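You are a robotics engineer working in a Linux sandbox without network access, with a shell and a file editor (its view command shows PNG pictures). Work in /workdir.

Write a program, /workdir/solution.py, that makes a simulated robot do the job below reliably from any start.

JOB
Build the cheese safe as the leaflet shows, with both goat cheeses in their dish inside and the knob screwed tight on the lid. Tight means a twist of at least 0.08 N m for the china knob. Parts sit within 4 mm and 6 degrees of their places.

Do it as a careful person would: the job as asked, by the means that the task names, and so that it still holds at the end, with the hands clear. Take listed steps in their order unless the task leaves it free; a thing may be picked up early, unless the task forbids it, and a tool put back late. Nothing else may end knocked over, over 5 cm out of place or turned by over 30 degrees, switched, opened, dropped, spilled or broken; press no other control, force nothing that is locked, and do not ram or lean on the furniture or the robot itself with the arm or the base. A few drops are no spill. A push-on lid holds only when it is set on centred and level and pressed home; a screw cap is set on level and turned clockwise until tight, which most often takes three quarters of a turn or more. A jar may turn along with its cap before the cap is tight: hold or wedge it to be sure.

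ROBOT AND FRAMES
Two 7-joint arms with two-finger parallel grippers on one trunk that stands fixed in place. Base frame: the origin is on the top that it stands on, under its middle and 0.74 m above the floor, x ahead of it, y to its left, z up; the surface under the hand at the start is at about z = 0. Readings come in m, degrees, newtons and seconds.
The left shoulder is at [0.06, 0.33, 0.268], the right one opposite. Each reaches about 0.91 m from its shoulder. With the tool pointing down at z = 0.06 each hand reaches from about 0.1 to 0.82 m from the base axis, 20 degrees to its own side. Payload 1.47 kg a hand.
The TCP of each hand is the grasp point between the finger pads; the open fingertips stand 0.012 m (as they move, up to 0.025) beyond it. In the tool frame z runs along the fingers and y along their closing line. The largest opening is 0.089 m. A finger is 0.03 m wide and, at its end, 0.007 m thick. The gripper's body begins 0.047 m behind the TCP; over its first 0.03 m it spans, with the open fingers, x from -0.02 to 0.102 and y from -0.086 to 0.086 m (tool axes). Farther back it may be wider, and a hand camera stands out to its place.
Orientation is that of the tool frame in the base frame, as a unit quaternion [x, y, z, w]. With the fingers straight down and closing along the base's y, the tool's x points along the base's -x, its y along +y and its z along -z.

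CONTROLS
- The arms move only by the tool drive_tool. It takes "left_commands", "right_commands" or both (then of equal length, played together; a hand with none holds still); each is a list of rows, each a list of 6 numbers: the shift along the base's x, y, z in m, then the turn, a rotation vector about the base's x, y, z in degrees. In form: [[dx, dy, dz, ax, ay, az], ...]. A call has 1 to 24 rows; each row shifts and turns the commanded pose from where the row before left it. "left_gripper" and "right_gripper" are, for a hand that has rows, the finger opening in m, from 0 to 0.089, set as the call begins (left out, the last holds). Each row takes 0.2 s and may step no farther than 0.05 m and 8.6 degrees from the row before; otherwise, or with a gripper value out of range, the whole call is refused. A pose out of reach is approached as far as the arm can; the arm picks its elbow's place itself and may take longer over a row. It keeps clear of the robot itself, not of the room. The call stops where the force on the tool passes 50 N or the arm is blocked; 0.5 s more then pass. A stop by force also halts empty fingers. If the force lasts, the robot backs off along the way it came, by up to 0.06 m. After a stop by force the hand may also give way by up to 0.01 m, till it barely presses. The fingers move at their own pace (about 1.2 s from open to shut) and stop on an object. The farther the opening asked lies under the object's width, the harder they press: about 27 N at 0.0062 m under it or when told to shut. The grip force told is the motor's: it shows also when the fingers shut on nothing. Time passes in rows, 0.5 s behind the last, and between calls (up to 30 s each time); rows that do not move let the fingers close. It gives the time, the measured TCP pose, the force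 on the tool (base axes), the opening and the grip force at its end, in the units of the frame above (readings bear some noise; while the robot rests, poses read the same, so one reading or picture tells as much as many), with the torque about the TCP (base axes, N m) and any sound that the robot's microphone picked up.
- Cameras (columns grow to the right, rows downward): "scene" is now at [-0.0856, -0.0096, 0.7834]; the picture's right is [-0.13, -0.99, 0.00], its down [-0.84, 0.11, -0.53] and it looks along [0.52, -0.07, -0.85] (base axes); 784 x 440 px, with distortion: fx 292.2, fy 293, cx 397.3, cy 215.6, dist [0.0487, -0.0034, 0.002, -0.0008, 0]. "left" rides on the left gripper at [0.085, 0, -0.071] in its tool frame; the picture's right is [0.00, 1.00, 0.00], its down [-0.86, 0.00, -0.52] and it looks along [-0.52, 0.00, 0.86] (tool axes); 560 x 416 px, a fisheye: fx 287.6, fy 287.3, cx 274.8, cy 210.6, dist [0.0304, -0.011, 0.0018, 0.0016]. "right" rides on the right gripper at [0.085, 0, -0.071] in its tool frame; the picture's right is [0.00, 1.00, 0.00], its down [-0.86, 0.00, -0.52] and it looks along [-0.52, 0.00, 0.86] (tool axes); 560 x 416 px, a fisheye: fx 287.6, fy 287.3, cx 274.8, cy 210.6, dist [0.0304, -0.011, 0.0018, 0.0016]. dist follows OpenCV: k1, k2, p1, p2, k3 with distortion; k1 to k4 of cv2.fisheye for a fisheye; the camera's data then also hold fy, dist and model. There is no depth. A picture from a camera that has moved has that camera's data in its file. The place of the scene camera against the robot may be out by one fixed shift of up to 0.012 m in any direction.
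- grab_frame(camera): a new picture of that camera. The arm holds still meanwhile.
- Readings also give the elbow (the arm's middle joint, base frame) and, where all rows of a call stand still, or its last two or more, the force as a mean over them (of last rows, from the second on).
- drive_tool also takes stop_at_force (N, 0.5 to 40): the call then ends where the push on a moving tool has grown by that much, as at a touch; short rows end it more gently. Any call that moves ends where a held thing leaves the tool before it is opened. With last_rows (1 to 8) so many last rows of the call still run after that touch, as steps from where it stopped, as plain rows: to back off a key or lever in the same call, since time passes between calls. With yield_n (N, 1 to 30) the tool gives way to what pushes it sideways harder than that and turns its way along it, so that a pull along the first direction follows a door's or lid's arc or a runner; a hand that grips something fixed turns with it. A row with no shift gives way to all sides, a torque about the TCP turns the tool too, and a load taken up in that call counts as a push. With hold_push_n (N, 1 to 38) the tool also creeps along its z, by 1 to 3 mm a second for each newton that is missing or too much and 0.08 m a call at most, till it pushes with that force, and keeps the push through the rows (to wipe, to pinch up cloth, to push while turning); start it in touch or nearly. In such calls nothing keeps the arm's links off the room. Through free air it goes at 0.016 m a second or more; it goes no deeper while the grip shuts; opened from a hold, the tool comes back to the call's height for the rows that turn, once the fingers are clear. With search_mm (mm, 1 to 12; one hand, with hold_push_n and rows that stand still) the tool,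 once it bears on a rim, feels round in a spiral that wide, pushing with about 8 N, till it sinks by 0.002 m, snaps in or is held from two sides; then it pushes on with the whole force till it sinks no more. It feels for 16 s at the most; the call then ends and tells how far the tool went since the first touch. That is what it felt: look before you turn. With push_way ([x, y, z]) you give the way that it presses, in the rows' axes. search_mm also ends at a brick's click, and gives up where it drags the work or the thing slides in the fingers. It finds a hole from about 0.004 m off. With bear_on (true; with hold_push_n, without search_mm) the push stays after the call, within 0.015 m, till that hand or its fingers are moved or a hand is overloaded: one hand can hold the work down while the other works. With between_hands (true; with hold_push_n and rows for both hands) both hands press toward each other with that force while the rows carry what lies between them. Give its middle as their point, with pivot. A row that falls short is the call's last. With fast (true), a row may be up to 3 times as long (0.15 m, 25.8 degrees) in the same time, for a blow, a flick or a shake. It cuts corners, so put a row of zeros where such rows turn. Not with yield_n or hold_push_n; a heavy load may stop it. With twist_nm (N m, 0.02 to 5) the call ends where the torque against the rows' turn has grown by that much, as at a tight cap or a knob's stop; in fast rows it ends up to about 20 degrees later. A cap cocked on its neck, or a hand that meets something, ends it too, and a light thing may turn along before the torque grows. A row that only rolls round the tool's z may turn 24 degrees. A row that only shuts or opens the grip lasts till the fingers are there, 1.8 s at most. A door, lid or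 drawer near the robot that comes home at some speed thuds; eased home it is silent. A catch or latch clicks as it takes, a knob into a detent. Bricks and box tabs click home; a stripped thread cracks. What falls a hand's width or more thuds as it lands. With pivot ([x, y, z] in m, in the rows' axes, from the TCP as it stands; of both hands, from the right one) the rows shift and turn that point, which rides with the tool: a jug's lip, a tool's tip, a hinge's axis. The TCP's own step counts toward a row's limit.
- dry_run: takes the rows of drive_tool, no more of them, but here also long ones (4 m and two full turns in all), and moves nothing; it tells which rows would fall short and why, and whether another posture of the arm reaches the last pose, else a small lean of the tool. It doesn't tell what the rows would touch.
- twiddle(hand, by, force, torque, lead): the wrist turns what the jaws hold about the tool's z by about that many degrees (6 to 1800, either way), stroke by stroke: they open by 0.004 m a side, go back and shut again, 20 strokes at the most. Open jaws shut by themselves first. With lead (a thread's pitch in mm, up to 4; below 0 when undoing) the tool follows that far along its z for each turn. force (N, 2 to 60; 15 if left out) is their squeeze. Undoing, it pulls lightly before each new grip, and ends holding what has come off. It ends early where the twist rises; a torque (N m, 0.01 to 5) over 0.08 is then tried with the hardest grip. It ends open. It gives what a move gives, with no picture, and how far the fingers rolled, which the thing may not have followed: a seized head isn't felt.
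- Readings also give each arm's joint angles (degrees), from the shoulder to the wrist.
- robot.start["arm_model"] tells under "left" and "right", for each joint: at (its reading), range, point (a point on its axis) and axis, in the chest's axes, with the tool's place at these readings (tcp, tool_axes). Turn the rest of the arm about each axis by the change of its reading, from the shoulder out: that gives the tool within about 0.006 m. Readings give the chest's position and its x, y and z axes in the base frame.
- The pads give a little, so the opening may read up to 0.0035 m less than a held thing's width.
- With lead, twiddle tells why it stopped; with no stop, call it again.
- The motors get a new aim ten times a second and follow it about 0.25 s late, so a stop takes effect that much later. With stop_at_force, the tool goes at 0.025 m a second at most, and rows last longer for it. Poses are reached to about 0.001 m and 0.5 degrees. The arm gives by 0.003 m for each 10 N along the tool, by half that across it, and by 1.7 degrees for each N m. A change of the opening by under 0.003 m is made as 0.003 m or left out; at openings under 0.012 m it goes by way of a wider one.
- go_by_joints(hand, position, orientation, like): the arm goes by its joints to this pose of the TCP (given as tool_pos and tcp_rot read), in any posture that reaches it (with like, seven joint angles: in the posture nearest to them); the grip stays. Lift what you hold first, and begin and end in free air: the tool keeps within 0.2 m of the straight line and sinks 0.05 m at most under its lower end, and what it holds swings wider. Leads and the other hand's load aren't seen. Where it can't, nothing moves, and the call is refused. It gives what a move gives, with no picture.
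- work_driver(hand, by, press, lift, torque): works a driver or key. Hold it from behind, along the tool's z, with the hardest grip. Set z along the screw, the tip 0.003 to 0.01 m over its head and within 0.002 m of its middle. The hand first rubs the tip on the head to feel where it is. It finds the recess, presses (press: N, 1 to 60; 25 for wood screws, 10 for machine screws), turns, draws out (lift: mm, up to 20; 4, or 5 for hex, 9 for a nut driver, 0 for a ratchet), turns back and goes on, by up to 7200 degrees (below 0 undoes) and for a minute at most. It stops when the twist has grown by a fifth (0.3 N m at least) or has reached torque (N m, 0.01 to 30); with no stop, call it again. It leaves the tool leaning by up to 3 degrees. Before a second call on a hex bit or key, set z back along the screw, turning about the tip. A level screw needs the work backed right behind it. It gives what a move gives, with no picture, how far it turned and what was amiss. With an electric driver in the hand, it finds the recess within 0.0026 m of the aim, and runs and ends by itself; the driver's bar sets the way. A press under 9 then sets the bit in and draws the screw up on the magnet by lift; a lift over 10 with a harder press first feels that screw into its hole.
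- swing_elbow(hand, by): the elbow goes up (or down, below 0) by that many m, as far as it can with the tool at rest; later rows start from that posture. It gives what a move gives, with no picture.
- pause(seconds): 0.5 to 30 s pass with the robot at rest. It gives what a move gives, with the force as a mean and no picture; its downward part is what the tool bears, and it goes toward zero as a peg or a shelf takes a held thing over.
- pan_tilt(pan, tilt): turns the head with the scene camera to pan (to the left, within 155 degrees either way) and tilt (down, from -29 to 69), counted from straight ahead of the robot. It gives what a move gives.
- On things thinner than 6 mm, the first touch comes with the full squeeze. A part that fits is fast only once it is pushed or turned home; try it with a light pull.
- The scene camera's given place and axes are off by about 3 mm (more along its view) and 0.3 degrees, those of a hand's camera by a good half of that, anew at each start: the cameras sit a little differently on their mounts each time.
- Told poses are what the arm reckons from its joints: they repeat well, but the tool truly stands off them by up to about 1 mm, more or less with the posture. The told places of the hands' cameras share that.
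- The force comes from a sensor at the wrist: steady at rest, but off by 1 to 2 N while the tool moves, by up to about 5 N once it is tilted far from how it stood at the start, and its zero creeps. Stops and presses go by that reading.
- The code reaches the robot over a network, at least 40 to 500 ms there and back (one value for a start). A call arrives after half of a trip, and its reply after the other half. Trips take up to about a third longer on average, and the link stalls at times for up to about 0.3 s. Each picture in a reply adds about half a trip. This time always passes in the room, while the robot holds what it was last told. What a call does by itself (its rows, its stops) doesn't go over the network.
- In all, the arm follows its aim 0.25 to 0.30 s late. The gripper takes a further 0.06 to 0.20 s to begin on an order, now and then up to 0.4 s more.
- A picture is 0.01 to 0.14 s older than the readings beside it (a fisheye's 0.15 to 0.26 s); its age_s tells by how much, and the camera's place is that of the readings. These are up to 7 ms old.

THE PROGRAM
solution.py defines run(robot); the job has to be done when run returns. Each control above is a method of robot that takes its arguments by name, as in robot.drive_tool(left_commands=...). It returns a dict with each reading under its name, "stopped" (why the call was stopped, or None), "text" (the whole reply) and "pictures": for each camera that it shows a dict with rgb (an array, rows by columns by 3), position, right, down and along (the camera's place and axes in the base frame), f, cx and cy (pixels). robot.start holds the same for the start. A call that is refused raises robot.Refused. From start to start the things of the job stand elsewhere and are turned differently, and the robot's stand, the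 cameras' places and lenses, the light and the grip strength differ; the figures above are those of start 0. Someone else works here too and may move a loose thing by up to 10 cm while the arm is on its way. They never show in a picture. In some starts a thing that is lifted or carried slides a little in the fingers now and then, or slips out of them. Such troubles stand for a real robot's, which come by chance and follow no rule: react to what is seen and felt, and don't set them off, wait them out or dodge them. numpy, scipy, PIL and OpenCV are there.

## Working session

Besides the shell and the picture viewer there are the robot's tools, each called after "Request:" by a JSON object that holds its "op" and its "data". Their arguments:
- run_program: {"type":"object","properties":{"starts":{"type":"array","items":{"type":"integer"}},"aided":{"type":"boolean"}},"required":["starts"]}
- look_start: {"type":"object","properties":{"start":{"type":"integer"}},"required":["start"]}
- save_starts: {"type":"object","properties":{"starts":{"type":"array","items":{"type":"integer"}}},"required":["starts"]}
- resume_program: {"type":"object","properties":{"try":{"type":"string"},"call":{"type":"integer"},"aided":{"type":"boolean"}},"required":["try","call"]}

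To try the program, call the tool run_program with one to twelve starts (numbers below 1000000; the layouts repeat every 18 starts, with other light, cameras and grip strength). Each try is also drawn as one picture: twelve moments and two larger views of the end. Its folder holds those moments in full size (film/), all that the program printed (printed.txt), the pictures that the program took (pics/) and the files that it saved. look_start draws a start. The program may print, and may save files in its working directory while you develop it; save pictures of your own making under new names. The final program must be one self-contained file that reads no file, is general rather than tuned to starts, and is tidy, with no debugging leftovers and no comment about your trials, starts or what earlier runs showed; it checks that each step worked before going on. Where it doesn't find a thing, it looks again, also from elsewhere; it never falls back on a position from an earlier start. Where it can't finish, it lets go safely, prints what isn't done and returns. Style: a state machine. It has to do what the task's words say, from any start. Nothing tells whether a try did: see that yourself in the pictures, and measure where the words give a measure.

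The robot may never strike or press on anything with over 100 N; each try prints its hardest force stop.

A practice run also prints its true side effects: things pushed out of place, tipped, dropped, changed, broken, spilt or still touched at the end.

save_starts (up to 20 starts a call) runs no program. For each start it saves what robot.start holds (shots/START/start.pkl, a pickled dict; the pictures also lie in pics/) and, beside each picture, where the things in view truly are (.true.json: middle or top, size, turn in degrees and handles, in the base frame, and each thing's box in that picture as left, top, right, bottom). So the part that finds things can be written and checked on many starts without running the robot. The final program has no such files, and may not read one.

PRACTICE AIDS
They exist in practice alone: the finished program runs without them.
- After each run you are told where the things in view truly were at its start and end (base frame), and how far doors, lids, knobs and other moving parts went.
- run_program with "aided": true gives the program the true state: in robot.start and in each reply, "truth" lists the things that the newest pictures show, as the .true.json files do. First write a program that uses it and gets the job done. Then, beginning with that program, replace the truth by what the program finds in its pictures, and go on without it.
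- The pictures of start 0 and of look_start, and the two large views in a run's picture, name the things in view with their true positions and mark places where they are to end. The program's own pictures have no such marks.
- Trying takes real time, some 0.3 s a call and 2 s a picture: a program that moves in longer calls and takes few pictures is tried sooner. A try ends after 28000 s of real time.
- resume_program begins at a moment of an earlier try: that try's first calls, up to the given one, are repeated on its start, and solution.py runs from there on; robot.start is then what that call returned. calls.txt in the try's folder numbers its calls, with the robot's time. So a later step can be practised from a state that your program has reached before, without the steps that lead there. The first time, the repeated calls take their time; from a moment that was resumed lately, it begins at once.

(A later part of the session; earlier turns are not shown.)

```bash
cd /workdir && cut -c1-210 runs/024_start54/log.txt | grep -v "^   see\|^   grip" | head -170
```

```text
SURVEY t=101 c38 #12 base [ 352 -124   14] t0; board [390 150   4] t0; board [ 381 -396    4] t0; lid [ 460 -393   36] t0; dish [ 317 -326   18] t0; long  [405 205  58] t0; long  [505 205  58] t0; short [350  7
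JOB t=141 c44 right dish [ 317.2 -326.2   18.1] tilt 0 -> place 0 [ 352.  -124.3   21.8] pick [257.2   0.9  38.7 104.4  -0.    0. ] put [357.2  35.2  50.4 227.7  -0.   -0. ]
   load #16 0.51 [ 0.2  0.7 -0.1 -0.  -0.2 -0. ] w 56.1 F 22.5
   load #17 0.68 [ 0.2  0.2 -0.1 -0.1 -0.  -0.1] w 56.1 F 22.1
   load #18 0.67 [ 0.  -0.  -0.1  0.  -0.1  0. ] w 56.1 F 22.4
   feel r0 touch [-0.3  0.2  0.4  0.3  0.1 -0. ] F [0.2 0.6 2.9] lim 0.6 t 189.2
>> t=194 c77 The dish is in place.
JOB t=194 c79 right cheese [ 269.  -517.7   28.3] tilt 0 -> place 1 [ 347.2 -151.2   30.1] pick [280.9 -41.9  44.8 191.9   0.    0. ] put [338.3  31.9  63.5 171.    0.   -0. ]
   load #23 0.81 [ 0.2  0.7  0.1 -0.1 -0.2 -0. ] w 43.5 F 2.8
   load #24 0.90 [ 0.   0.2  0.3 -0.   0.3 -0. ] w 43.5 F 3.1
   load #25 0.84 [-0.  -0.   0.1  0.   0.2 -0. ] w 43.5 F 3.2
   feel r0 touch [ 0.3 -0.1 -0.1  0.1  0.1  0.1] F [-0.7 -0.1  2.8] lim 1.9 t 250.0
>> t=255 c113 The cheese is in place.
JOB t=255 c115 right cheese [ 328.4 -449.7   28.4] tilt 0 -> place 2 [353.9 -95.7  29.5] pick [293.9 -24.   44.8 174.    0.    0. ] put [375.9  38.6  63.  194.1  -0.   -0. ]
   load #30 0.75 [ 0.9  0.7 -0.4 -0.1  0.1  0. ] w 43.5 F 4.7
   load #31 0.86 [ 0.1  0.2  0.1 -0.   0.3 -0. ] w 43.5 F 4.6
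   load #32 0.87 [ 0.1  0.  -0.2 -0.  -0.1  0. ] w 43.5 F 4.7
   feel r0 touch [ 0.5 -0.3  0.9  0.  -0.2 -0.2] F [-0.7 -0.2  2.9] lim 2.1 t 305.7
>> t=310 c149 The cheese is in place.
JOB t=324 c154 left post [275.6 179.9  68.3] tilt 0 -> place 5 [305.9 -42.9   6.2] pick [262.7 -34.8 111.8 214.8   0.    0. ] put [446.7 -56.6 107.2 139.5   0.    0. ]
   load #37 0.79 [-0.  -0.5  0.5  0.5  0.2 -0. ] w 20.1 F 28.0
   load #38 0.47 [-0.6  0.1  0.5  0.1 -0.1  0. ] w 20.1 F 27.6
   load #39 0.57 [ 0.1  0.1  0.1 -0.   0.1  0. ] w 20.1 F 27.7
   feel r0 touch [ 1.   0.4 20.  -0.  -0.2 -0.2] F [-0.1  1.6  5.1] lim 2.7 t 373.4
   feel r0 touch [-1.2  0.2 17.7 -0.1  0.4  0.3] F [-0.9  2.1  4.8] lim 2.8 t 385.1
   feel r0 touch [ 0.9  0.1 20.3 -0.2 -0.2 -0.2] F [-0.6  1.8  5.1] lim 2.7 t 389.8
   feel r0 touch [-0.5  1.1 18.3  0.   0.4  0.1] F [-0.1  3.4  5. ] lim 2.6 t 399.2
   feel r0 free [-1.3 -0.9 12.8 -0.2 -0.   0.1] F [ 0.8  0.2 -0.2] lim 2.3 t 410.9
   feel r0 touch [-1.1 -0.1  0.3 -0.1  0.   0.1] F [-1.6  2.   2.6] lim 2.4 t 417.6
>> t=423 c220 The post is in place.
JOB t=438 c226 right post [275.4  59.8  68.2] tilt 0 -> place 6 [ 288.5 -192.7    5.5] pick [445.4  61.1 111.7 209.3   0.    0. ] put [266.6  31.  106.5 232.   -0.   -0. ]
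   load #44 0.78 [0.5 0.5 0.3 0.3 0.6 0. ] w 20.1 F 27.9
   load #45 0.83 [-0.1  0.   0.1  0.1  0.   0. ] w 20.1 F 28.0
   load #46 0.86 [-0.1  0.   0.1 -0.   0.1  0. ] w 20.1 F 27.9
   feel r0 free [-0.2 -0.2 13.1 -0.2  0.   0.1] F [0.1 0.8 0.9] lim 4.3 t 494.4
   feel r0 touch [0.1 0.  0.8 0.2 0.1 0.1] F [-0.9 -0.4  4.1] lim 3.9 t 499.9
>> t=505 c264 The post is in place.
JOB t=516 c269 left post [275.4 119.7  68.3] tilt 0 -> place 4 [416.2 -57.    4.7] pick [301.  -44.3 111.8 223.9   0.    0. ] put [526.  -47.4 105.7 130.3   0.    0. ]
   load #51 0.81 [-0.6 -0.4 -0.9  0.5 -0.   0. ] w 20.1 F 21.8
   load #52 0.70 [-2.7 -0.   6.1  0.1 -0.9  0. ] w 20.1 F 21.7
   load #53 0.68 [ 0.1 -0.2 -0.4  0.1  0.2  0. ] w 20.1 F 21.9
   feel r0 touch [-0.2  0.4 15.2 -0.  -0.1 -0.1] F [-0.5  1.6  4.3] lim 2.8 t 570.3
   feel r0 touch [-0.3  0.5 15.2 -0.  -0.1 -0.1] F [-0.1  1.6  4.5] lim 2.8 t 578.5
   feel r0 free [-0.4 -0.2 15.2  0.  -0.1 -0.1] F [0.2 1.1 2.9] lim 3.2 t 585.5
   feel r0 touch [ 0.3  1.3 15.1 -0.  -0.2 -0.1] F [-0.5  1.7  4.5] lim 2.8 t 594.0
   feel r0 touch [-0.8  0.1 15.2 -0.  -0.2 -0.1] F [-0.7  1.6  4.5] lim 2.9 t 601.0
   feel r0 touch [ 1.5 -0.3 15.3 -0.  -0.2 -0.1] F [-0.2  1.4  4.3] lim 2.5 t 608.0
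   feel r0 touch [-0.5  1.7 15.2 -0.1  0.3 -0.1] F [-0.2  1.4  4.7] lim 2.8 t 616.4
   load #54 0.67 [-0.1  0.3  0.4 -0.2  0.2  0. ] w 20.1 F 21.4
   feel r1 free [-0.3 -1.  14.6 -0.2  0.2 -0.1] F [-0.3  0.8  2.6] lim 3.2 t 636.1
   ! 637.3 stopped in row 2 (left hand): the force on the tool changed by as much as w [] [416.2 -59.3 126.7]
   load #55 0.62 [ 0.   0.7 -0.3 -0.5  0.1  0. ] w 20.1 F 21.6
   feel r2 free [ 0.6 -0.4 14.7 -0.2 -0.1 -0. ] F [0.2 1.  2.7] lim 2.9 t 655.9
   ! 657.1 stopped in row 2 (left hand): the force on the tool changed by as much as w [] [415.7 -59.9 126.7]
   load #56 0.64 [-0.1  0.2  0.1 -0.1  0.1  0. ] w 20.1 F 21.2
   feel r3 touch [ 0.6 -0.2 14.5 -0.1 -0.2  0.2] F [-0.4  0.7  2.8] lim 2.6 t 677.3
   ! 678.5 stopped in row 2 (left hand): the force on the tool changed by as much as w [] [415.9 -60.1 126.7]
>> t=680 c391 INSERT: the post does not go into its place
   load #57 0.83 [ 2.4 -0.2 -5.2  0.1  0.6 -0. ] w 20.1 F 21.3
   load #58 0.87 [ 0.1  0.  -0.3 -0.  -0.2 -0. ] w 20.1 F 21.8
   feel r0 free [-0.5  0.6 13.   0.3 -0.   0.1] F [ 0.4  0.4 -0.1] lim 2.9 t 704.9
   feel r0 touch [-0.1  0.2 -0.2  0.1  0.2  0.1] F [-1.5  2.   5.5] lim 2.9 t 712.7
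>> t=718 c418 The post is set down.
JOB t=718 c420 left post [275.6 118.7  68.1] tilt 0 -> place 4 [415.9 -57.4   6. ] pick [301.9 -44.4 111.5 225.6   0.    0. ] put [526.1 -47.4 107.  130.2   0.    0. ]
   load #63 0.81 [-0.1 -0.3 -1.   0.4  0.1  0. ] w 20.1 F 27.7
   load #64 0.65 [-2.8  0.1  6.   0.1 -1.1  0. ] w 20.1 F 28.4
   load #65 0.66 [ 0.  -0.1 -0.   0.1  0.3  0. ] w 20.1 F 27.7
   feel r0 touch [ 0.  -0.6 14.4  0.2 -0.2  0.3] F [-0.2  0.7  3.5] lim 3.2 t 761.6
   ! 762.8 stopped in row 2 (left hand): the force on the tool changed by as much as w [] [416.6 -58.9 126.5]
   load #66 0.60 [-0.3  0.4 -0.1 -0.3 -0.   0. ] w 20.1 F 27.7
   feel r1 free [ 0.1 -0.3 14.3 -0.4  0.1 -0.2] F [0.  0.7 2.8] lim 3.3 t 781.4
   ! 782.6 stopped in row 2 (left hand): the force on the tool changed by as much as w [] [415.5 -60.3 126.3]
   load #67 0.61 [-0.   0.2 -0.2 -0.2  0.   0. ] w 20.1 F 27.9
   feel r2 free [-0.5  0.6 14.4  0.2  0.  -0. ] F [0.7 0.  2.9] lim 3.3 t 802.6
   ! 803.8 stopped in row 2 (left hand): the force on the tool changed by as much as w [] [416.2 -60.3 126.3]
   load #68 0.64 [ 0.2  0.1 -0.4 -0.1 -0.2  0. ] w 20.1 F 28.1
   feel r3 touch [-0.3  0.6 14.9 -0.1 -0.1  0.2] F [-0.1  0.7  4.9] lim 3.0 t 822.4
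   ! 823.8 stopped in row 3 (left hand): the force on the tool changed by as much as w [] [416.1 -60.  126.3]
>> t=826 c500 INSERT: the post does not go into its place
   load #69 0.83 [ 2.2 -0.1 -4.8  0.1  0.8 -0. ] w 20.1 F 28.4
   load #70 0.87 [ 0.1  0.  -0.3 -0.  -0.1  0. ] w 20.1 F 27.8
   feel r0 free [ 0.5  0.1 12.8  0.1  0.1 -0.3] F [ 0.3  0.6 -0.4] lim 3.2 t 850.1
   ! 851.6 stopped in row 4 (left hand): the force on the tool changed by as much as w [] [275.3 119.  120.1]
   load #71 0.87 [-0.1 -0.1  0.   0.1 -0.   0. ] w 20.1 F 27.7
   feel r1 free [-0.3  0.3 13.1  0.1  0.1  0.1] F [ 0.3  0.3 -0.2] lim 2.7 t 870.4
   ! 871.9 stopped in row 4 (left hand): the force on the tool changed by as much as w [] [275.3 119.  119.2]
   load #72 0.83 [-0.  -0.3 -0.1  0.2 -0.   0. ] w 20.1 F 28.0
   feel r2 free [ 0.2  0.7 13.5  0.2 -0.  -0.3] F [-0.3  0.2  0. ] lim 2.9 t 892.3
   ! 893.7 stopped in row 4 (left hand): the force on the tool changed by as much as w [] [275.2 118.8 120. ]
   load #73 0.82 [-0.2 -0.1 -0.2  0.1 -0.3 -0. ] w 20.1 F 27.9
   feel r3 free [ 0.4  0.1 12.6  0.1 -0.1  0.1] F [-0.1  0.2  0. ] lim 3.2 t 912.5
   ! 914.0 stopped in row 4 (left hand): the force on the tool changed by as much as w [] [274.7 119.2 118.9]
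>> t=916 c569 INSERT: the post does not go into its place
   ! 919.4 stopped in row 12 (left hand): the force on the tool changed by as much as  [] [274.4 119.2 119.2]
SURVEY t=982 c593 #79 base [ 352 -125   14] t0; board [390 149   4] t0; board [ 382 -397    4] t0; lid [ 460 -393   36] t0; long  [405 205  58] t0; long  [505 205  58] t0; short [350  75  58] t0; short [455  75
JOB t=982 c595 left post [275.8 118.3 105.6] tilt 0 -> place 4 [416.1 -57.    6.7] pick [302.4 -44.4 149.1 224.8   0.1  -0.2] put [525.9 -47.4 107.7 130.3   0.    0. ]
>> t=1002 c605 GRASP: the fingers did not shut on the post
SURVEY t=1064 c628 #88 base [ 352 -125   14] t0; board [390 149   4] t0; board [ 381 -397    4] t0; lid [ 460 -393   35] t0; long  [405 205  58] t0; long  [505 204  59] t0; short [351  75  58] t0; short [455  7
JOB t=1064 c630 left post [275.9 118.9 104.4] tilt 0 -> place 4 [416.  -57.1   6.7] pick [302.  -44.3 147.9 223.3   0.1  -0.2] put [525.9 -47.4 107.7 130.2   0.    0. ]
>> t=1083 c639 GRASP: the fingers did not shut on the post
SURVEY t=1146 c662 #97 base [ 352 -125   14] t0; board [390 149   4] t0; board [ 381 -396    4] t0; lid [ 460 -393   35] t0; long  [405 204  58] t0; long  [505 204  59] t0; short [350  75  58] t0; short [455  7
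JOB t=1146 c664 left post [276.  118.8 104. ] tilt 0 -> place 4 [415.9 -57.    7. ] pick [302.1 -44.3 147.5 221.6   0.1  -0.2] put [525.8 -47.4 108.  130.3   0.    0. ]
>> t=1162 c672 APPROACH: the post is not where it was
SURVEY t=1225 c695 #106 base [ 352 -124   14] t0; board [390 149   4] t0; board [ 382 -396    4] t0; lid [ 460 -393   36] t0; long  [405 205  58] t0; long  [505 204  58] t0; short [351  75  58] t0; short [455  
JOB t=1225 c697 left post [276.9 119.6 102.8] tilt 0 -> place 4 [416.1 -56.9   6.9] pick [302.2 -44.1 146.3 220.4   0.1  -0.2] put [525.9 -47.4 107.9 130.2   0.    0. ]
   load #110 0.70 [-3.7 -0.7 30.1  0.4 -0.9 -0. ] w 20.1 F 27.8
   load #111 0.60 [-1.   0.1  3.   0.   0.7  0. ] w 20.1 F 28.1
   load #112 0.60 [-0.3  0.1  0.7 -0.1  0.1 -0. ] w 20.1 F 27.8
   feel r0 touch [ 0.1 -1.3 17.5 -0.3 -0.1 -0.4] F [-1.6  1.5  4.4] lim 3.0 t 1267.4
   feel r0 touch [-1.3  0.9 20.   0.1  0.1 -0.2] F [-1.1  0.5  4.6] lim 3.7 t 1272.1
   feel r0 free [ 1.3 -1.8 13.5 -0.2 -0.3  0.2] F [-0.3  0.7  0.3] lim 3.0 t 1285.0
   feel r0 touch [ 0.4 -2.   0.2 -0.1 -0.1  0.2] F [-1.7  0.5  4.4] lim 3.0 t 1292.9
>> t=1298 c747 The post is in place.
   unreachable right 11 [608.8  69.3 111.5 290.5   0.    0. ] right hand would fall short: row 10 (row 10: the arm would meet the other arm; short by 0.004 m and 1.0 degrees; another posture of the arm reaches 
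JOB t=1315 c754 right post [275.6 239.3  68. ] tilt 0 -> place 3 [ 397.5 -206.8    6.1] pick [608.8  69.3 111.5 200.5   0.    0. ] put [359.3  20.1 107.1  62.8   0.    0. ]
   load #117 0.83 [ 0.9  0.6 -0.   0.1  0.8 -0. ] w 20.1 F 27.4
   load #118 0.79 [-0.3 -0.1  0.   0.1 -0.2 -0. ] w 20.1 F 28.1
   load #119 0.78 [ 0.1  0.  -0.2  0.1 -0.1 -0. ] w 20.1 F 27.8
   feel r0 free [ 0.1  0.7 14.1  0.3  0.  -0. ] F [ 1.  -0.2  0.1] lim 3.1 t 1379.3
   feel r0 touch [ 0.   0.2  0.4  0.   0.1 -0. ] F [-1.2 -0.5  5.2] lim 3.0 t 1387.1
>> t=1392 c795 The post is in place.
JOB t=1404 c800 left long panel [405.4 204.5  58. ] tilt 0 -> place 8 [ 297.1 -117.2   26. ] pick [367.5 -20.  104.1 109.8   0.    0. ] put [506.2 -62.1 119.7 145.1   0.    0. ]
   load #124 0.42 [-0.1  0.2 -1.   0.1  0.2  0.1] w 5.7 F 27.0
   load #125 0.67 [ 0.  0.  0.  0. -0. -0.] w 5.7 F 26.4
   load #126 0.74 [-0.2  0.   0.5 -0.  -0.  -0. ] w 5.7 F 26.6
   feel r0 free [-1.5 -0.2 94.9 -0.2  4.  -0. ] F [0.1 0.  0.3] lim 1.3 t 1456.9
   feel r0 free [ 1.3  0.6 85.2  0.4  4.4  0.1] F [-0.1  1.  -0.2] lim 1.2 t 1469.0
   feel r0 touch [-0.1 -0.   0.2  0.2  0.  -0.1] F [-3.1  2.5  5.3] lim 3.6 t 1483.8
>> t=1489 c852 The long panel is in place.
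JOB t=1489 c854 left long panel [504.8 204.5  58.4] tilt 0 -> place 7 [ 406.4 -130.    26. ] pick [462.2 -15.8 104.6 105.7   0.    0. ] put [575.8 -53.  119.7 136.    0.    0. ]
   load #131 0.40 [-0.7  0.2 -0.5  0.1  0.   0. ] w 5.7 F 27.0
   load #132 0.59 [-0.4  0.  -0.5  0.  -0.3 -0. ] w 5.7 F 26.3
   load #133 0.62 [ 0.2 -0.1  1.   0.1  0.2 -0. ] w 5.7 F 26.4
   feel r0 free [-1.3  0.3 94.9 -0.   4.   0. ] F [-0.2  0.9 -0.3] lim 1.1 t 1534.5
   feel r0 free [ 0.6  0.6 84.4  0.1  4.5  0. ] F [-0.1  0.2  0.1] lim 1.0 t 1546.6
   feel r0 touch [-0.3 -0.6  0.3 -0.2  0.2 -0.1] F [-1.9  1.8  4.2] lim 3.5 t 1561.3
>> t=1566 c902 The long panel is in place.
JOB t=1584 c908 right short panel [350.6  74.6  58. ] tilt 0 -> place 9 [ 342.7 -199.3   26. ] pick [498.2  54.3 104.1 215.4   0.    0. ] put [311.5  24.8 119.7 147.9   0.   -0. ]
   load #138 0.72 [-0.2  0.9 -0.  -0.1 -0.2  0.1] w 5.7 F 26.6
   load #139 0.63 [ 0.2 -0.1 -0.5  0.   0.2 -0. ] w 5.7 F 27.0
   load #140 0.42 [ 0.9  0.1 -0.5 -0.   0.2 -0. ] w 5.7 F 26.3
   feel r0 free [-1.7 -0.7 94.5 -0.1  5.8 -0.1] F [0.9 0.1 0.2] lim 1.6 t 1638.8
   feel r0 free [ 1.8 -0.1 85.8 -0.1  5.8 -0.1] F [0.7 0.3 0.2] lim 1.7 t 1650.9
   feel r0 touch [ 0.9 -0.4  1.2 -0.  -0.4 -0. ] F [ 3.  -1.1  5.4] lim 4.1 t 1664.5
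>> t=1670 c959 The short panel is in place.
JOB t=1670 c961 right short panel [455.1  74.9  58.3] tilt 0 -> place 10 [361.9 -50.3  26. ] pick [565.8  45.7 104.4 224.2   0.    0. ] put [411.5  42.8 119.7 130.2   0.    0. ]
   load #145 0.73 [-0.7  0.9 -0.5 -0.1 -0.2  0.1] w 5.7 F 26.9
   load #146 0.58 [ 0.  -0.2 -0.5  0.1 -0.  -0. ] w 5.7 F 27.3
   load #147 0.69 [-0.   0.   0.   0.1  0.   0. ] w 5.7 F 27.3
   feel r0 free [-1.7  0.1 95.4 -0.1  6.  -0.2] F [1.  0.1 0.6] lim 1.8 t 1714.0
   feel r0 free [ 1.5 -0.1 84.9 -0.1  6.  -0.2] F [ 1.  -0.1  0.3] lim 1.5 t 1726.3
   feel r0 touch [-0.1  0.6  1.  -0.3  0.1  0. ] F [ 1.8 -1.   5.4] lim 4.1 t 1738.6
>> t=1744 c1007 The short panel is in place.
JOB t=1744 c1009 right lid [ 460.1 -393.2   35.7] tilt 0 -> place 11 [ 350.6 -124.2  113. ] pick [405.1  -9.   64.4 221.1   0.    0. ] put [356.1  35.3 155.7 167.2   0.    0. ]
   load #152 0.83 [ 0.3  1.  -0.3 -0.2 -0.4  0.1] w 5.7 F 26.8
   load #153 0.89 [-0.1  0.1  0.   0.1  0.3 -0. ] w 5.7 F 27.2
   load #154 0.88 [-0.   0.   0.   0.1  0.   0. ] w 5.7 F 26.5
   feel r0 touch [ 0.2  0.1  1.3  0.2 -0.1 -0.3] F [ 1.6 -0.1  0.5] lim -0.3 t 1794.3
>> t=1799 c1045 The lid is in place.
   unreachable left 11 [675.5 -75.6  49.8 165.6   0.    0. ] left hand would fall short: row 10, 11 (row 10: the arm would meet the other arm; short by 0.015 m and 1.0 degrees; no clear posture reaches the last
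   unreachable left 11 [675.5 -75.6  49.8 195.6   0.    0. ] left hand would fall short: row 10, 11 (row 10: the arm would meet the other arm; short by 0.012 m and 1.0 degrees; no clear posture reaches the last
   unreachable left 11 [675.5 -75.6  49.8 135.6   0.    0. ] left hand would fall short: row 10, 11 (row 10: the arm would meet the other arm; short by 0.015 m and 1.0 degrees; no clear posture reaches the last
   unreachable left 11 [675.5 -75.6  49.8 225.6   0.    0. ] left hand would fall short: row 10, 11 (row 10: the arm would meet the other arm; short by 0.013 m and 1.0 degrees; no clear posture reaches the last
   unreachable left 11 [675.5 -75.6  49.8 105.6   0.    0. ] left hand would fall short: row 10, 11 (row 10: the arm would meet the other arm; short by 0.011 m and 1.0 degrees; no clear posture reaches the last
   unreachable left 11 [675.5 -75.6  49.8 255.6   0.    0. ] left hand would fall short: row 10, 11 (row 10: the arm would meet the other arm; short by 0.013 m and 1.0 degrees; no clear posture reaches the last
   unreachable left 11 [675.5 -75.6  49.8  75.6   0.    0. ] left hand would fall short: row 10, 11 (row 10: the arm would meet the other arm; short by 0.064 m and 8.0 degrees; no clear posture reaches the last
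   unreachable left 11 [675.5 -75.6  49.8 285.6   0.    0. ] left hand would fall short: row 10, 11 (row 10: the arm would meet the other arm; short by 0.017 m and 1.0 degrees; no clear posture reaches the last
   unreachable left 11 [675.5 -75.6  49.8  45.6   0.    0. ] left hand would fall short: row 10, 11 (row 10: the arm would meet the other arm; short by 0.045 m and 6.0 degrees; no clear posture reaches the last
   unreachable left 11 [675.5 -75.6  49.8 315.6   0.    0. ] left hand would fall short: row 10, 11 (row 10: the arm would meet the other arm; short by 0.013 m and 0.0 degrees; no clear posture reaches the last
   unreachable left 11 [675.5 -75.6  49.8  15.6   0.    0. ] left hand would fall short: row 10, 11 (row 10: the arm would meet the other arm; short by 0.009 m and 1.0 degrees; no clear posture reaches the last
```

```bash
cd /workdir && cut -c1-330 runs/024_start54/log.txt | grep -v "^   see\|^   grip\|unreachable" | sed -n '/The lid is in place/,$p' ; echo; cut -c1-170 runs/024_start47/log.txt | grep -v "^   grip" | sed -n '/JOB.*long panel/,$p' | head -75
```

```text
>> t=1799 c1045 The lid is in place.
JOB t=1811 c1066 right knob [ 228.2 -324.2   26.6] tilt 0 -> place None [ 170. -160.    0.] pick [172.6   1.9  49.2 178.1   0.  -15. ] put [206.8  57.2  38.1 182.8   0.  -15. ]
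   load #159 0.67 [ 0.8  0.8 -0.4 -0.1  0.8  0. ] w 29.7 F 16.0
   load #160 0.73 [ 0.   0.1  0.3 -0.   0.9  0. ] w 29.7 F 15.7
   load #161 0.72 [ 0.3  0.  -0.6  0.  -0.2 -0. ] w 29.7 F 16.2
   feel r0 touch [ 0.2 -0.4  0.5  0.1  0.2 -0.1] F [ 0.5 -0.7  4. ] lim 1.8 t 1869.3
>> t=1875 c1095 The knob is set down.
JOB t=1889 c1102 left knob [ 169.4 -159.1   15.2] tilt 0 -> place 12 [ 350.3 -123.7  136.8] pick [501.2 -77.4  38.4 197.4   0.    0. ] put [538.6 -57.4 175.4 170.2   0.    0. ]
   load #166 0.61 [-2.1  0.4  1.7 -0.1  0.8  0. ] w 29.7 F 15.8
   load #167 0.71 [ 0.4  0.  -0.8  0.   0.8 -0. ] w 29.7 F 16.3
   load #168 0.68 [ 0.4  0.  -0.4  0.   0.3 -0. ] w 29.7 F 16.4
   feel r0 touch [ 0.1 -0.5  0.1 -0.2 -0.1  0.1] F [-0.5  0.4  2.5] lim 0.9 t 1944.7
   twiddle ['time: 1987.9', 'fingers rolled: 720.0', 'strokes: 5'] [ 349.3 -125.5  173.3]
>> t=1988 c1133 time: 1987.9
left_tool_pos: [0.3493, -0.1255, 0.1733]
left_tcp_rot: [0.553, 0.833, 0.009, -0.013]
left_force: [0.0, 0.6, 0.0]
left_mean force: [0.05, 0.52, -0.04]
left_moment: [-0.09, 0.03, -0.03]
left_grip_width: 0.0441
left_grasp_force: 0.1
left_joint angles: [3.4, 34.8, 66.6, 101.7, -34.3, 68.9, -166.6]
left_elbow: [0.241, 0.2709, 0.497]
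right_tool_pos: [0.2172, -0.7199, 0.3496]
right_tcp_rot: [0.83, -0.558, 0.001, 0.001]
right_force: [0.6, -0.5, 0.6]
right_mean force: [0.56, -0.48, 0.64]
right_moment: [0.09, 0.05, 0.0]
right_grip_width: 0.0885
right_grasp_force: 0.1
right_joint angles: [-68.2, -11.4, 0.1, 109.1, 0.0, 82.1, -0.2]
right_elbow: [0.058, -0.324, 0.566]
chest position: [-0.0, -0.0001, 0.2679]
chest axes: [[1.0, 0.0, 0.0], [0.0, 1.0, 0.0], [0.0, 0.0, 1.0]]
head pan, tilt: [-11.3, 56.7]
fingers rolled: 720.0
strokes: 5
   twiddle ['time: 2040.0', 'fingers rolled: 720.0', 'strokes: 5'] [ 348.5 -126.6  171. ]
>> t=2040 c1135 time: 2040.0
left_tool_pos: [0.3485, -0.1266, 0.171]
left_tcp_rot: [0.558, 0.83, 0.009, -0.007]
left_force: [0.0, 0.3, 0.1]
left_mean force: [0.23, 0.42, 0.07]
left_moment: [-0.04, 0.03, -0.03]
left_grip_width: 0.0435
left_grasp_force: 0.0
left_joint angles: [8.2, 29.4, 58.9, 103.1, -28.2, 65.0, -170.9]
left_elbow: [0.2191, 0.262, 0.51]
right_tool_pos: [0.2172, -0.7199, 0.3496]
right_tcp_rot: [0.83, -0.558, 0.001, 0.001]
right_force: [0.6, -0.4, 0.5]
right_mean force: [0.57, -0.34, 0.52]
right_moment: [0.06, 0.05, 0.0]
right_grip_width: 0.0885
right_grasp_force: 0.1
right_joint angles: [-68.1, -11.4, 0.1, 109.1, 0.0, 82.1, -0.2]
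right_elbow: [0.058, -0.324, 0.566]
chest position: [-0.0, -0.0001, 0.2679]
chest axes: [[1.0, 0.0, 0.0], [0.0, 1.0, 0.0], [0.0, 0.0, 1.0]]
head pan, tilt: [-11.3, 56.7]
fingers rolled: 720.0
strokes: 5
   twiddle ['time: 2092.2', 'fingers rolled: 720.0', 'strokes: 5'] [ 347.4 -126.6  168.5]
>> t=2092 c1137 time: 2092.2
left_tool_pos: [0.3474, -0.1266, 0.1685]
left_tcp_rot: [0.556, 0.831, 0.004, -0.003]
left_force: [-0.2, 0.8, 0.1]
left_mean force: [0.19, 0.83, -0.06]
left_moment: [-0.11, -0.01, -0.02]
left_grip_width: 0.0435
left_grasp_force: 0.1
left_joint angles: [9.6, 27.3, 56.2, 104.5, -25.7, 62.6, -172.3]
left_elbow: [0.211, 0.2603, 0.5152]
right_tool_pos: [0.2172, -0.7199, 0.3496]
right_tcp_rot: [0.83, -0.558, 0.001, 0.001]
right_force: [0.6, -0.3, 0.4]
right_mean force: [0.57, -0.36, 0.42]
right_moment: [0.06, 0.05, 0.0]
right_grip_width: 0.0885
right_grasp_force: 0.1
right_joint angles: [-68.0, -11.4, 0.0, 109.1, 0.0, 82.1, -0.2]
right_elbow: [0.058, -0.324, 0.566]
chest position: [-0.0, -0.0001, 0.2679]
chest axes: [[1.0, 0.0, 0.0], [0.0, 1.0, 0.0], [0.0, 0.0, 1.0]]
head pan, tilt: [-11.3, 56.7]
fingers rolled: 720.0
strokes: 5
   ! 2116.7 the twist at the wrist rose to the torque asked for [] [ 347.7 -126.5  167.7]
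   twiddle ['time: 2116.7', 'fingers rolled: 69.0', 'strokes: 3', 'stopped: the twist at the wrist rose to the torque asked for'] [ 347.7 -126.5  167.7]
>> t=2117 c1139 time: 2116.7
left_tool_pos: [0.3477, -0.1265, 0.1677]
left_tcp_rot: [-0.192, 0.981, 0.005, 0.007]
left_force: [0.1, 0.5, -0.4]
left_mean force: [0.24, 0.45, -0.19]
left_moment: [-0.07, 0.03, -0.02]
left_grip_width: 0.0429
left_grasp_force: 0.0
left_joint angles: [22.4, 21.0, 40.3, 105.5, -16.7, 59.5, -88.5]
left_elbow: [0.179, 0.244, 0.527]
right_tool_pos: [0.2172, -0.7199, 0.3496]
right_tcp_rot: [0.83, -0.558, 0.001, 0.001]
right_force: [0.6, -0.2, 0.5]
right_mean force: [0.58, -0.22, 0.51]
right_moment: [0.05, 0.04, 0.0]
right_grip_width: 0.0885
right_grasp_force: 0.0
right_joint angles: [-68.0, -11.4, 0.0, 109.1, 0.0, 82.1, -0.2]
right_elbow: [0.058, -0.324, 0.566]
chest position: [-0.0, -0.0001, 0.2679]
chest axes: [[1.0, 0.0, 0.0], [0.0, 1.0, 0.0], [0.0, 0.0, 1.0]]
head pan, tilt: [-11.3, 56.7]
fingers rolled: 69.0
strokes: 3
stopped: the twist at the wrist rose to the torque asked for
>> t=2121 c1142 The knob is in place.
>> t=2138 c1146 The cheese safe is built.

JOB t=551 c325 left long panel [404.9 354.9  58.6] tilt 0 -> place 7 [401.5  63.1  26. ] pick [345.8   4.1 104.8 265.7   0.    0. ] put [433.4 -38.  119.7 213.3   0.    0
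   see long panel #62 0.96 [ 0.4  0.5 -0.2  0.   0.   0.1]
   see long panel #63 0.83 [ 0.1 -0.1 -0.3 -0.   0.  -0. ]
   see long panel #64 0.72 [-0.2  0.  -0.1 -0.  -0.  -0.1]
   load #65 0.20 [7.5 0.6 0.8 0.  3.5 0.1] w 5.8 F 26.8
   load #66 0.27 [ 5.2  0.1  2.5 -0.   3.   0.1] w 5.8 F 27.0
   load #67 0.25 [-1.1  0.   0.1 -0.  -0.5  0.1] w 5.8 F 26.8
   see post #67 0.81 [ 0.4 -1.5  0.  -0.  -0.  -0.5]
   see post #67 0.63 [ 0.2 -0.8 -0.   0.   0.   0.6]
   feel r0 free [-1.4 -0.  94.6 -0.1  3.9 -0.2] F [-0.5  0.4  0.3] lim 1.6 t 594.6
   feel r0 free [ 1.4 -0.4 85.  -0.3  4.4 -0.2] F [-0.6  0.3  0.3] lim 1.0 t 606.8
   ! 608.3 stopped in row 5 (left hand): the force on the tool changed by as much as w [] [408.5  61.7 201.6]
   load #68 0.17 [ 1.3 -0.   3.3 -0.   0.7  0. ] w 5.8 F 26.7
   see post #68 0.82 [-0.  -0.4  0.  -0.   0.   0.6]
   see post #68 0.65 [ 0.4 -0.4  0.   0.   0.   0.3]
   feel r1 free [-0.9  0.1 95.2 -0.2  3.9  0.1] F [-0.5  0.3  0.4] lim 1.7 t 626.4
   feel r1 free [ 0.8  0.1 85.   0.2  4.5  0.2] F [-0.5  0.3  0.3] lim 1.5 t 637.4
   ! 639.3 stopped in row 7 (left hand): the force on the tool changed by as much as w [] [408.3  61.3 199.2]
   load #69 0.19 [-0.9 -0.2  1.1  0.  -0.5  0. ] w 5.8 F 26.4
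   see post #69 0.79 [ 0.2  0.1 -0.  -0.  -0.  -0. ]
   see post #69 0.67 [ 0.1  0.1 -0.   0.   0.  -0.7]
   feel r2 free [-1.4  0.6 94.6  0.   4.1  0.1] F [-0.6  0.4  0.4] lim 1.6 t 659.0
   feel r2 free [ 1.4 -0.4 85.3  0.   4.1  0.1] F [-0.9  0.1  0.6] lim 1.6 t 670.0
   ! 671.9 stopped in row 7 (left hand): the force on the tool changed by as much as w [] [409.2  60.7 198.9]
   load #70 0.13 [-2.2 -0.1 -0.3 -0.  -1.3  0. ] w 5.8 F 26.8
   see post #70 0.79 [-0.   0.  -0.  -0.  -0.  -0.4]
   see post #70 0.62 [0.1 0.2 0.  0.  0.  0.7]
   feel r3 free [-2.   0.4 95.6  0.2  4.2  0.2] F [-0.8  0.5  0.5] lim 1.6 t 690.0
   feel r3 free [ 1.5 -0.4 85.  -0.3  4.1 -0.2] F [-0.8  0.5  0.5] lim 1.4 t 700.9
   ! 703.0 stopped in row 7 (left hand): the force on the tool changed by as much as w [] [409.1  61.1 198.9]
>> t=705 c443 INSERT: the long panel does not go into its place
   load #71 0.29 [11.4  0.3  2.1 -0.   5.5  0. ] w 5.8 F 27.1
   load #72 0.24 [ 9.4  0.2 -3.2  0.   4.   0. ] w 5.8 F 26.7
   feel r0 free [-0.2 -0.3 13.   0.1 -0.1  0. ] F [-0.3  0.7  1.1] lim 2.5 t 727.7
   ! 729.3 stopped in row 5 (left hand): the force on the tool changed by as much as w [] [404.7 350.2 120.5]
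   see long panel #73 0.41 [ 0.   6.7 -0.   0.   0.   0.2]
>> t=733 c465 The long panel is set down.
JOB t=733 c467 left long panel [405.2 362.   58. ] tilt 0 -> place 7 [402.3  61.8  26. ] pick [346.7   5.3 104.1 264.7   0.    0. ] put [434.8 -38.1 119.7 213.    0.    0
   see long panel #74 0.41 [-0.2 -0.2  0.  -0.   0.   0.3]
   see long panel #75 0.34 [ 0.1  0.1 -0.   0.   0.   0. ]
   see long panel #76 0.37 [-0.2  0.  -0.   0.  -0.  -0.4]
   load #77 0.16 [ 4.4  0.  -2.2  0.   3.7  0. ] w 5.8 F 26.6
   load #78 0.22 [ 6.5  0.4  1.  -0.1  3.7  0.1] w 5.8 F 26.9
   load #79 0.17 [-2.4 -1.  10.4  0.1  0.5 -0.2] w 5.8 F 26.6
   see post #79 0.79 [-0.4  0.2 -0.   0.   0.   0.5]
   see post #79 0.64 [-0.3  0.1  0.   0.  -0.  -0.3]
   feel r0 free [-1.2  0.1 95.  -0.1  4.1  0.1] F [-0.6  0.6  0.4] lim 1.6 t 768.9
   feel r0 free [ 2.1  0.1 84.9 -0.1  4.1  0.1] F [-0.5  0.7  0.6] lim 1.6 t 779.8
   ! 782.0 stopped in row 8 (left hand): the force on the tool changed by as much as w [] [415.7  60.  198.4]
   load #80 0.18 [ 3.1 -0.9  2.2  0.1  1.7 -0.1] w 5.8 F 27.2
   see post #80 0.74 [ 0.  0. -0.  0.  0.  1.]
   see post #80 0.66 [ 0.1 -0.2 -0.   0.   0.   0.3]
   feel r1 free [-0.7 -0.1 94.7 -0.2  3.7 -0. ] F [-0.5  0.6  0.2] lim 1.5 t 798.8
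   feel r1 free [ 1.1 -0.5 84.7 -0.3  4.1 -0. ] F [-0.4  0.5 -0.1] lim 1.4 t 809.5
   ! 812.1 stopped in row 10 (left hand): the force on the tool changed by as much as  [] [414.9  58.6 194.2]
   load #81 0.21 [ 3.7 -0.1  7.5  0.   2.  -0. ] w 5.8 F 26.8
   see post #81 0.71 [ 0.3 -0.1 -0.   0.   0.  -0.4]
   see post #81 0.64 [ 0.1 -0.   0.   0.   0.   0.4]
   feel r2 free [-1.1  0.4 95.  -0.1  3.9 -0. ] F [-0.9  0.7  0.2] lim 1.6 t 829.1
   feel r2 free [ 2.3 -0.2 85.7 -0.1  3.9 -0. ] F [-1.1  0.7  0.3] lim 1.4 t 839.1
   ! 842.5 stopped in row 14 (left hand): the force on the tool changed by as much as  [] [415.1  58.5 191.1]
   load #82 0.20 [ 3.   0.8  1.3 -0.1  0.7  0.1] w 5.8 F 26.6
   see post #82 0.73 [-0.1  0.1 -0.   0.   0.  -0.7]
   see post #82 0.64 [-0.2  0.1  0.   0.   0.  -0.2]
   feel r3 free [-1.4  0.1 95.2 -0.   4.1  0. ] F [-0.6  0.7  0.4] lim 1.6 t 859.8
   feel r3 free [ 1.4  0.1 84.5 -0.   4.1  0. ] F [-0.6  0.8  0.4] lim 1.5 t 870.8
   ! 874.4 stopped in row 15 (left hand): the force on the tool changed by as much as  [] [414.9  59.9 188.3]
>> t=877 c576 INSERT: the long panel does not go into its place
   load #83 0.12 [ 8.5  0.4 -4.6 -0.   1.7  0. ] w 5.8 F 27.3
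   load #84 0.14 [ 5.5  0.2 -0.1 -0.   0.3  0. ] w 5.8 F 26.6
   feel r0 free [-0.3  0.5 12.7  0.   0.2  0.3] F [-0.8  0.7  0.6] lim 1.9 t 898.5
   feel r0 free [ 0.3  0.1 -5.5 -0.  -0.3 -0. ] F [-0.6  0.5  0.5] lim 3.5 t 908.8
   see long panel #85 0.39 [ 0.   0.5 -0.1  0.  -0.  -0. ]
>> t=913 c605 The long panel is set down.
JOB t=913 c607 left long panel [404.9 362.3  57.9] tilt 0 -> place 7 [402.1  62.   26. ] pick [346.5   5.4 104.  264.5   0.    0. ] put [434.6 -38.1 119.7 213.1   0.    0
```

```bash
cd /workdir && cat dev/off.py tmp/nth.py dev/mont.py; python3 tmp/nth.py runs/024_start47 64 65 66 67; cut -c1-170 runs/024_start38/log.txt | grep -v "^   grip" | sed -n '/JOB.*short panel/,$p' | head -60
```

```text
# offline helpers: exec'd after the src modules
import glob, json, time, os, sys, pickle
for f in sorted(glob.glob('/workdir/dev/src/*.py')): exec(compile(open(f).read(), f, 'exec'))
np.set_printoptions(suppress=True, linewidth=200, precision=2)
MOUNT0 = frame((0.085, 0, -0.0702), Rotation.from_matrix(np.array([[0, 1, 0], [-.856, 0, -.517], [-.517, 0, .856]]).T).as_matrix())
def loadpic(path, opening=0.0888, mount=None):
    d = json.load(open(path[:-4] + '.json')); d['rgb'] = cv2.imread(path)[:, :, ::-1]
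    pose = frame(d['position'], Rotation.from_matrix(np.array([d['right'], d['down'], d['along']]).T).as_matrix())
    return Picture(d, pose @ inverse(MOUNT0), MOUNT0 if mount is None else mount, opening)
def surveys():
    for d in sorted(glob.glob('/workdir/runs/010_*') + glob.glob('/workdir/runs/015_*')):
        n = int(d.split('start')[1]); files = [f for f in sorted(glob.glob(d + '/pics/*.png')) if 'scene' not in f and '/000_' not in f]
        yield n, files
def truth(n):
    out = {}
    for f in glob.glob('/workdir/shots/%d/pics/*.true.json' % (n % 18)):
        for t in json.load(open(f))['things']:
            if 'centre' in t: out[(t['name'], tuple(t['centre']))] = t
    return list(out.values())
def overlay(pic, items, k=2, blinds=(), mask=True):
    im = np.clip(pic.rgb[:, :, ::-1], 0, 255).astype(np.uint8)
    if mask: im = np.where(pic.clear[..., None] > 0, im, im // 2 + np.uint8([60, 0, 60]))
    im = cv2.resize(im, None, fx=k, fy=k, interpolation=cv2.INTER_CUBIC)
    for shape, pose in items:
        p, t = pic.edges(shape, pose, blinds)
        for q in pic.project(apply(pose, p)): cv2.circle(im, tuple(np.round(((q + .5) * k - .5) * 16).astype(int)), 12, (0, 255, 0), -1, cv2.LINE_AA, 4)
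    return im
NAMES={'goat cheese':CHEESE,'china knob':KNOB,'cheese safe base':BASE,'cheese safe lid':LID,'blue stoneware dish':DISH,'grooved post':POST,'long gauze panel':LONG_PANEL,'short gauze panel':SHORT_PANEL}
def report(w,n):
    T=truth(n); out=[]
    for k in KINDS:
        s=k.name[:5]+':'
        if len(w.all(k))<k.count: s+=' MISSING'
        for th in w.all(k):
            ts=[t for t in T if NAMES.get(t['name']) is k]
            s+=' %d'%(getattr(th,'score',0)*100)
            if ts:
                t=min(ts,key=lambda t:np.linalg.norm(th.middle()-t['centre'])); e=np.linalg.norm(th.middle()-t['centre'])*1000
                dy=(heading(th.pose)-t['yaw']+k.period/2)%k.period-k.period/2 if k.period else 0
                if e>2.5: s+='(e%d)'%e
                if abs(dy)>3: s+='(y%d)'%dy
                if t['tilt'] or tilt(th.pose)>1: s+='(t%d/%d)'%(tilt(th.pose),t['tilt'])
        out.append(s)
    return ' '.join(out)
class FakeArm:
    mount=MOUNT0
def replay(d):
    """first survey of a run: returns world with the base, and the 6 calibrated survey pictures"""
    files=[f for f in sorted(glob.glob(d+'/pics/*.png')) if 'scene' not in f and '/000_' not in f][2:]
    pics=[loadpic(f) for f in files[:12]]; w=World(); arms={}
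    for side,ps in (('right',pics[:6]),('left',pics[6:])):
        take_stock(w,ps[:3],(BASE,)); arms[side]=FakeArm(); calibrate(arms[side],w,ps)
    return w,pics[:3]+pics[6:9],pics,arms
import glob,sys,os
def nth(d,n):
    fs=[f for f in glob.glob(d+'/pics/*.png') if 'scene' not in f and '/000_' not in f]
    fs.sort(key=lambda f:int(os.path.basename(f).split('_')[0]))
    return fs[2:][n-1]
if __name__=='__main__': print(' '.join(nth(sys.argv[1],int(n)) for n in sys.argv[2:]))
import sys, cv2, numpy as np
# mont.py out cols scale rot files...
out, cols, sc, rot = sys.argv[1], int(sys.argv[2]), float(sys.argv[3]), int(sys.argv[4])
ims=[]
for f in sys.argv[5:]:
    im=cv2.imread(f)
    if rot: im=cv2.rotate(im,cv2.ROTATE_180)
    im=cv2.resize(im,None,fx=sc,fy=sc,interpolation=cv2.INTER_CUBIC if sc>=1 else cv2.INTER_AREA)
    cv2.putText(im,f.split('/')[-1][:-4],(5,15),0,0.5,(0,255,255),1)
    ims.append(im)
h=max(i.shape[0] for i in ims); w=max(i.shape[1] for i in ims)
ims=[cv2.copyMakeBorder(i,0,h-i.shape[0],0,w-i.shape[1],0) for i in ims]
while len(ims)%cols: ims.append(ims[0]*0)
cv2.imwrite(out,np.vstack([np.hstack(ims[i:i+cols]) for i in range(0,len(ims),cols)]))
runs/024_start47/pics/373_left.png runs/024_start47/pics/377_left.png runs/024_start47/pics/380_left.png runs/024_start47/pics/385_left.png
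JOB t=1136 c845 left short panel [349.7 224.7  58.2] tilt 0 -> place 9 [313.7   0.9  26. ] pick [308.2 -20.  104.3 109.6   0.    0. ] put [415.5 -52.4 119.7 142.3   0.   
   see short panel #105 0.70 [ 0.1 -0.3 -0.2 -0.   0.  -0.5]
   see short panel #106 0.60 [-0.3  0.5 -0.3 -0.  -0.   0.2]
   see short panel #107 0.62 [ 0.3  0.5 -0.2 -0.   0.   0.3]
   load #108 0.65 [ 0.  0. -0.  0.  0.  0.] w 5.6 F 26.8
   load #109 0.57 [ 1.4 -0.5 -1.   0.1  0.2 -0.1] w 5.6 F 27.1
   load #110 0.50 [-1.4  0.2  1.  -0.  -0.2  0. ] w 5.6 F 26.9
   see post #110 0.63 [ 2.   0.   0.2 -0.   0.  -0.7]
   see post #110 0.68 [ 2.1  0.3  0.   0.   0.  -0.9]
   feel r0 free [-2.1 -0.3 94.9 -0.2  6.   0.1] F [0.1 0.1 0.1] lim 1.2 t 1172.7
   feel r0 touch [ 1.   0.1 90.6 -0.1  6.   0.1] F [-0.1  0.3  1.7] lim 0.8 t 1178.1
   feel r0 touch [ 1.6 -0.3 90.3 -0.1  6.  -0.5] F [-0.2  0.6  1.8] lim 1.3 t 1183.1
   feel r0 touch [ 1.1 -0.2 90.4  0.   6.1  0.3] F [-0.2  0.4  2. ] lim 0.8 t 1188.1
   feel r0 touch [ 1.4 -0.2 90.5  0.1  6.  -0.7] F [-0.1  0.4  2.3] lim 0.9 t 1193.3
   feel r0 touch [ 1.5 -0.9 90.3 -0.1  6.   0.8] F [-0.1  0.5  2.4] lim 1.1 t 1199.2
   feel r0 touch [ 1.1  1.3 90.6  0.2  5.9 -1.1] F [-0.2  1.1  2.6] lim 0.9 t 1205.2
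   feel r0 touch [ 0.9 -1.6 90.5  0.   5.9  1.3] F [0.1 0.8 2.6] lim 0.9 t 1211.4
   load #111 0.54 [ 0.   0.2  0.  -0.   0.   0. ] w 5.6 F 26.4
   see post #111 0.59 [-0.2  0.   0.1 -0.   0.   0.4]
   see post #111 0.59 [-0.   0.6  0.  -0.  -0.  -0.9]
   feel r1 free [-0.8 -1.1 95.4 -0.4  5.8 -0.1] F [-0.2  0.4 -0.2] lim 1.1 t 1228.0
   feel r1 touch [ 1.  -0.2 90.4  0.1  6.  -0.1] F [-0.2  0.7  2. ] lim 0.8 t 1234.4
   feel r1 touch [ 1.7 -1.5 90.4 -0.4  6.   0.4] F [0.  0.7 2.2] lim 0.9 t 1239.4
   feel r1 touch [ 1.8  0.7 90.4  0.3  6.2 -0.5] F [0.7 0.3 1.3] lim 1.1 t 1244.3
   feel r1 touch [ 1.3 -0.9 90.2  0.   6.2  0.7] F [0.  0.8 2.6] lim 1.2 t 1250.3
   feel r1 touch [ 1.1  1.3 90.6  0.1  6.2 -0.7] F [0.3 0.8 1.9] lim 1.1 t 1255.4
   feel r1 touch [ 1.3 -1.2 90.3  0.   6.1  1.4] F [0.1 1.  1.3] lim 1.2 t 1260.4
   feel r1 touch [ 1.4  0.7 90.6 -0.1  5.8 -1.2] F [-0.1  0.6  1. ] lim 0.9 t 1264.3
   load #112 0.43 [ 0.9  0.1 -0.5 -0.   0.3  0. ] w 5.6 F 26.3
   see post #112 0.56 [-0.1  0.   0.1 -0.   0.   0. ]
   see post #112 0.67 [-0.4 -0.9  0.  -0.  -0.   0.3]
   feel r2 free [-1.3  0.3 95.   0.1  5.8  0.1] F [0.1 0.4 0.1] lim 1.2 t 1282.0
   feel r2 touch [ 0.5  0.1 91.   0.   6.   0.1] F [0.  0.5 2.7] lim 1.0 t 1287.4
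   feel r2 touch [ 0.8  0.7 91.2  0.1  6.1 -0.4] F [0.2 0.5 1.6] lim 0.9 t 1292.4
   feel r2 touch [ 0.9 -0.3 91.1  0.1  6.2  0.6] F [0.1 0.7 2.4] lim 1.2 t 1298.4
   feel r2 touch [ 1.2  0.1 90.9  0.   6.2 -0.7] F [0.5 0.2 1.5] lim 1.0 t 1303.5
   feel r2 touch [ 1.1 -0.7 90.9  0.   6.2  0.6] F [0.3 0.4 1.2] lim 1.1 t 1308.4
   feel r2 touch [ 1.2  1.  90.8  0.1  6.1 -0.9] F [0.4 0.6 1. ] lim 0.7 t 1312.4
   feel r2 touch [ 1.3 -0.7 91.   0.   6.2  1. ] F [0.3 0.4 1.8] lim 0.7 t 1317.5
   load #113 0.44 [ 0. -0.  0.  0.  0. -0.] w 5.6 F 26.7
   see post #113 0.58 [ 0.  -0.1  0.1 -0.   0.   0.4]
   see post #113 0.61 [ 0.1  0.6 -0.   0.  -0.  -0.4]
   feel r3 free [-1.5 -0.5 94.3 -0.4  5.8  0.1] F [ 0.   0.3 -0.2] lim 1.0 t 1335.0
   feel r3 touch [ 1.1 -0.  91.2  0.1  5.9  0.1] F [0.3 0.3 1. ] lim 0.7 t 1339.4
   feel r3 free [ 1.7  0.7 85.5  0.1  5.8  0.1] F [-0.1  0.  -0.2] lim 0.7 t 1350.4
   ! 1355.3 stopped in row 21 (left hand): the force on the tool changed by as much as  [] [315.4   6.1 147.4]
>> t=1358 c1041 INSERT: the short panel does not go into its place
   load #114 0.69 [-0.9 -0.   0.5  0.  -0.2  0. ] w 5.6 F 26.8
   load #115 0.68 [ 0.  -0.1 -0.   0.   0.   0. ] w 5.6 F 27.0
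   feel r0 free [ 0.4  0.1 13.1 -0.1 -0.3 -0.2] F [0.6 0.4 0.2] lim 0.6 t 1379.8
   feel r0 touch [ 0.3 -0.2  0.4 -0.  -0.2 -0.2] F [-0.5  1.3  3.2] lim 2.9 t 1384.5
   see short panel #116 0.72 [-0.3 -0.2  0.1 -0.   0.  -0.5]
>> t=1389 c1066 The short panel is set down.
JOB t=1389 c1068 left short panel [349.5 225.2  57.6] tilt 0 -> place 9 [315.5   1.2  26. ] pick [307.8 -19.9 103.8 109.    0.    0. ] put [416.4 -52.1 119.7 142.    0.  
   see short panel #117 0.72 [ 0.3 -0.1  0.  -0.   0.  -0.1]
   see short panel #118 0.64 [-0.2  0.4 -0.1 -0.   0.   0.2]
   see short panel #119 0.60 [-0.1  0.1 -0.2 -0.   0.   0.1]
   load #120 0.66 [-0.   0.1 -1.  -0.   0.   0. ] w 5.6 F 26.9
   load #121 0.46 [ 2.1 -0.6 -1.5  0.1  0.5 -0.1] w 5.6 F 27.4
   load #122 0.30 [-0.9  0.4  0.5 -0.1 -0.2  0. ] w 5.6 F 26.9
```

```bash
cd /workdir && python3 dev/mont.py tmp/m.png 2 1.4 0 $(python3 tmp/nth.py runs/024_start47 64 65 66 67)
```

```text
(no output)
```

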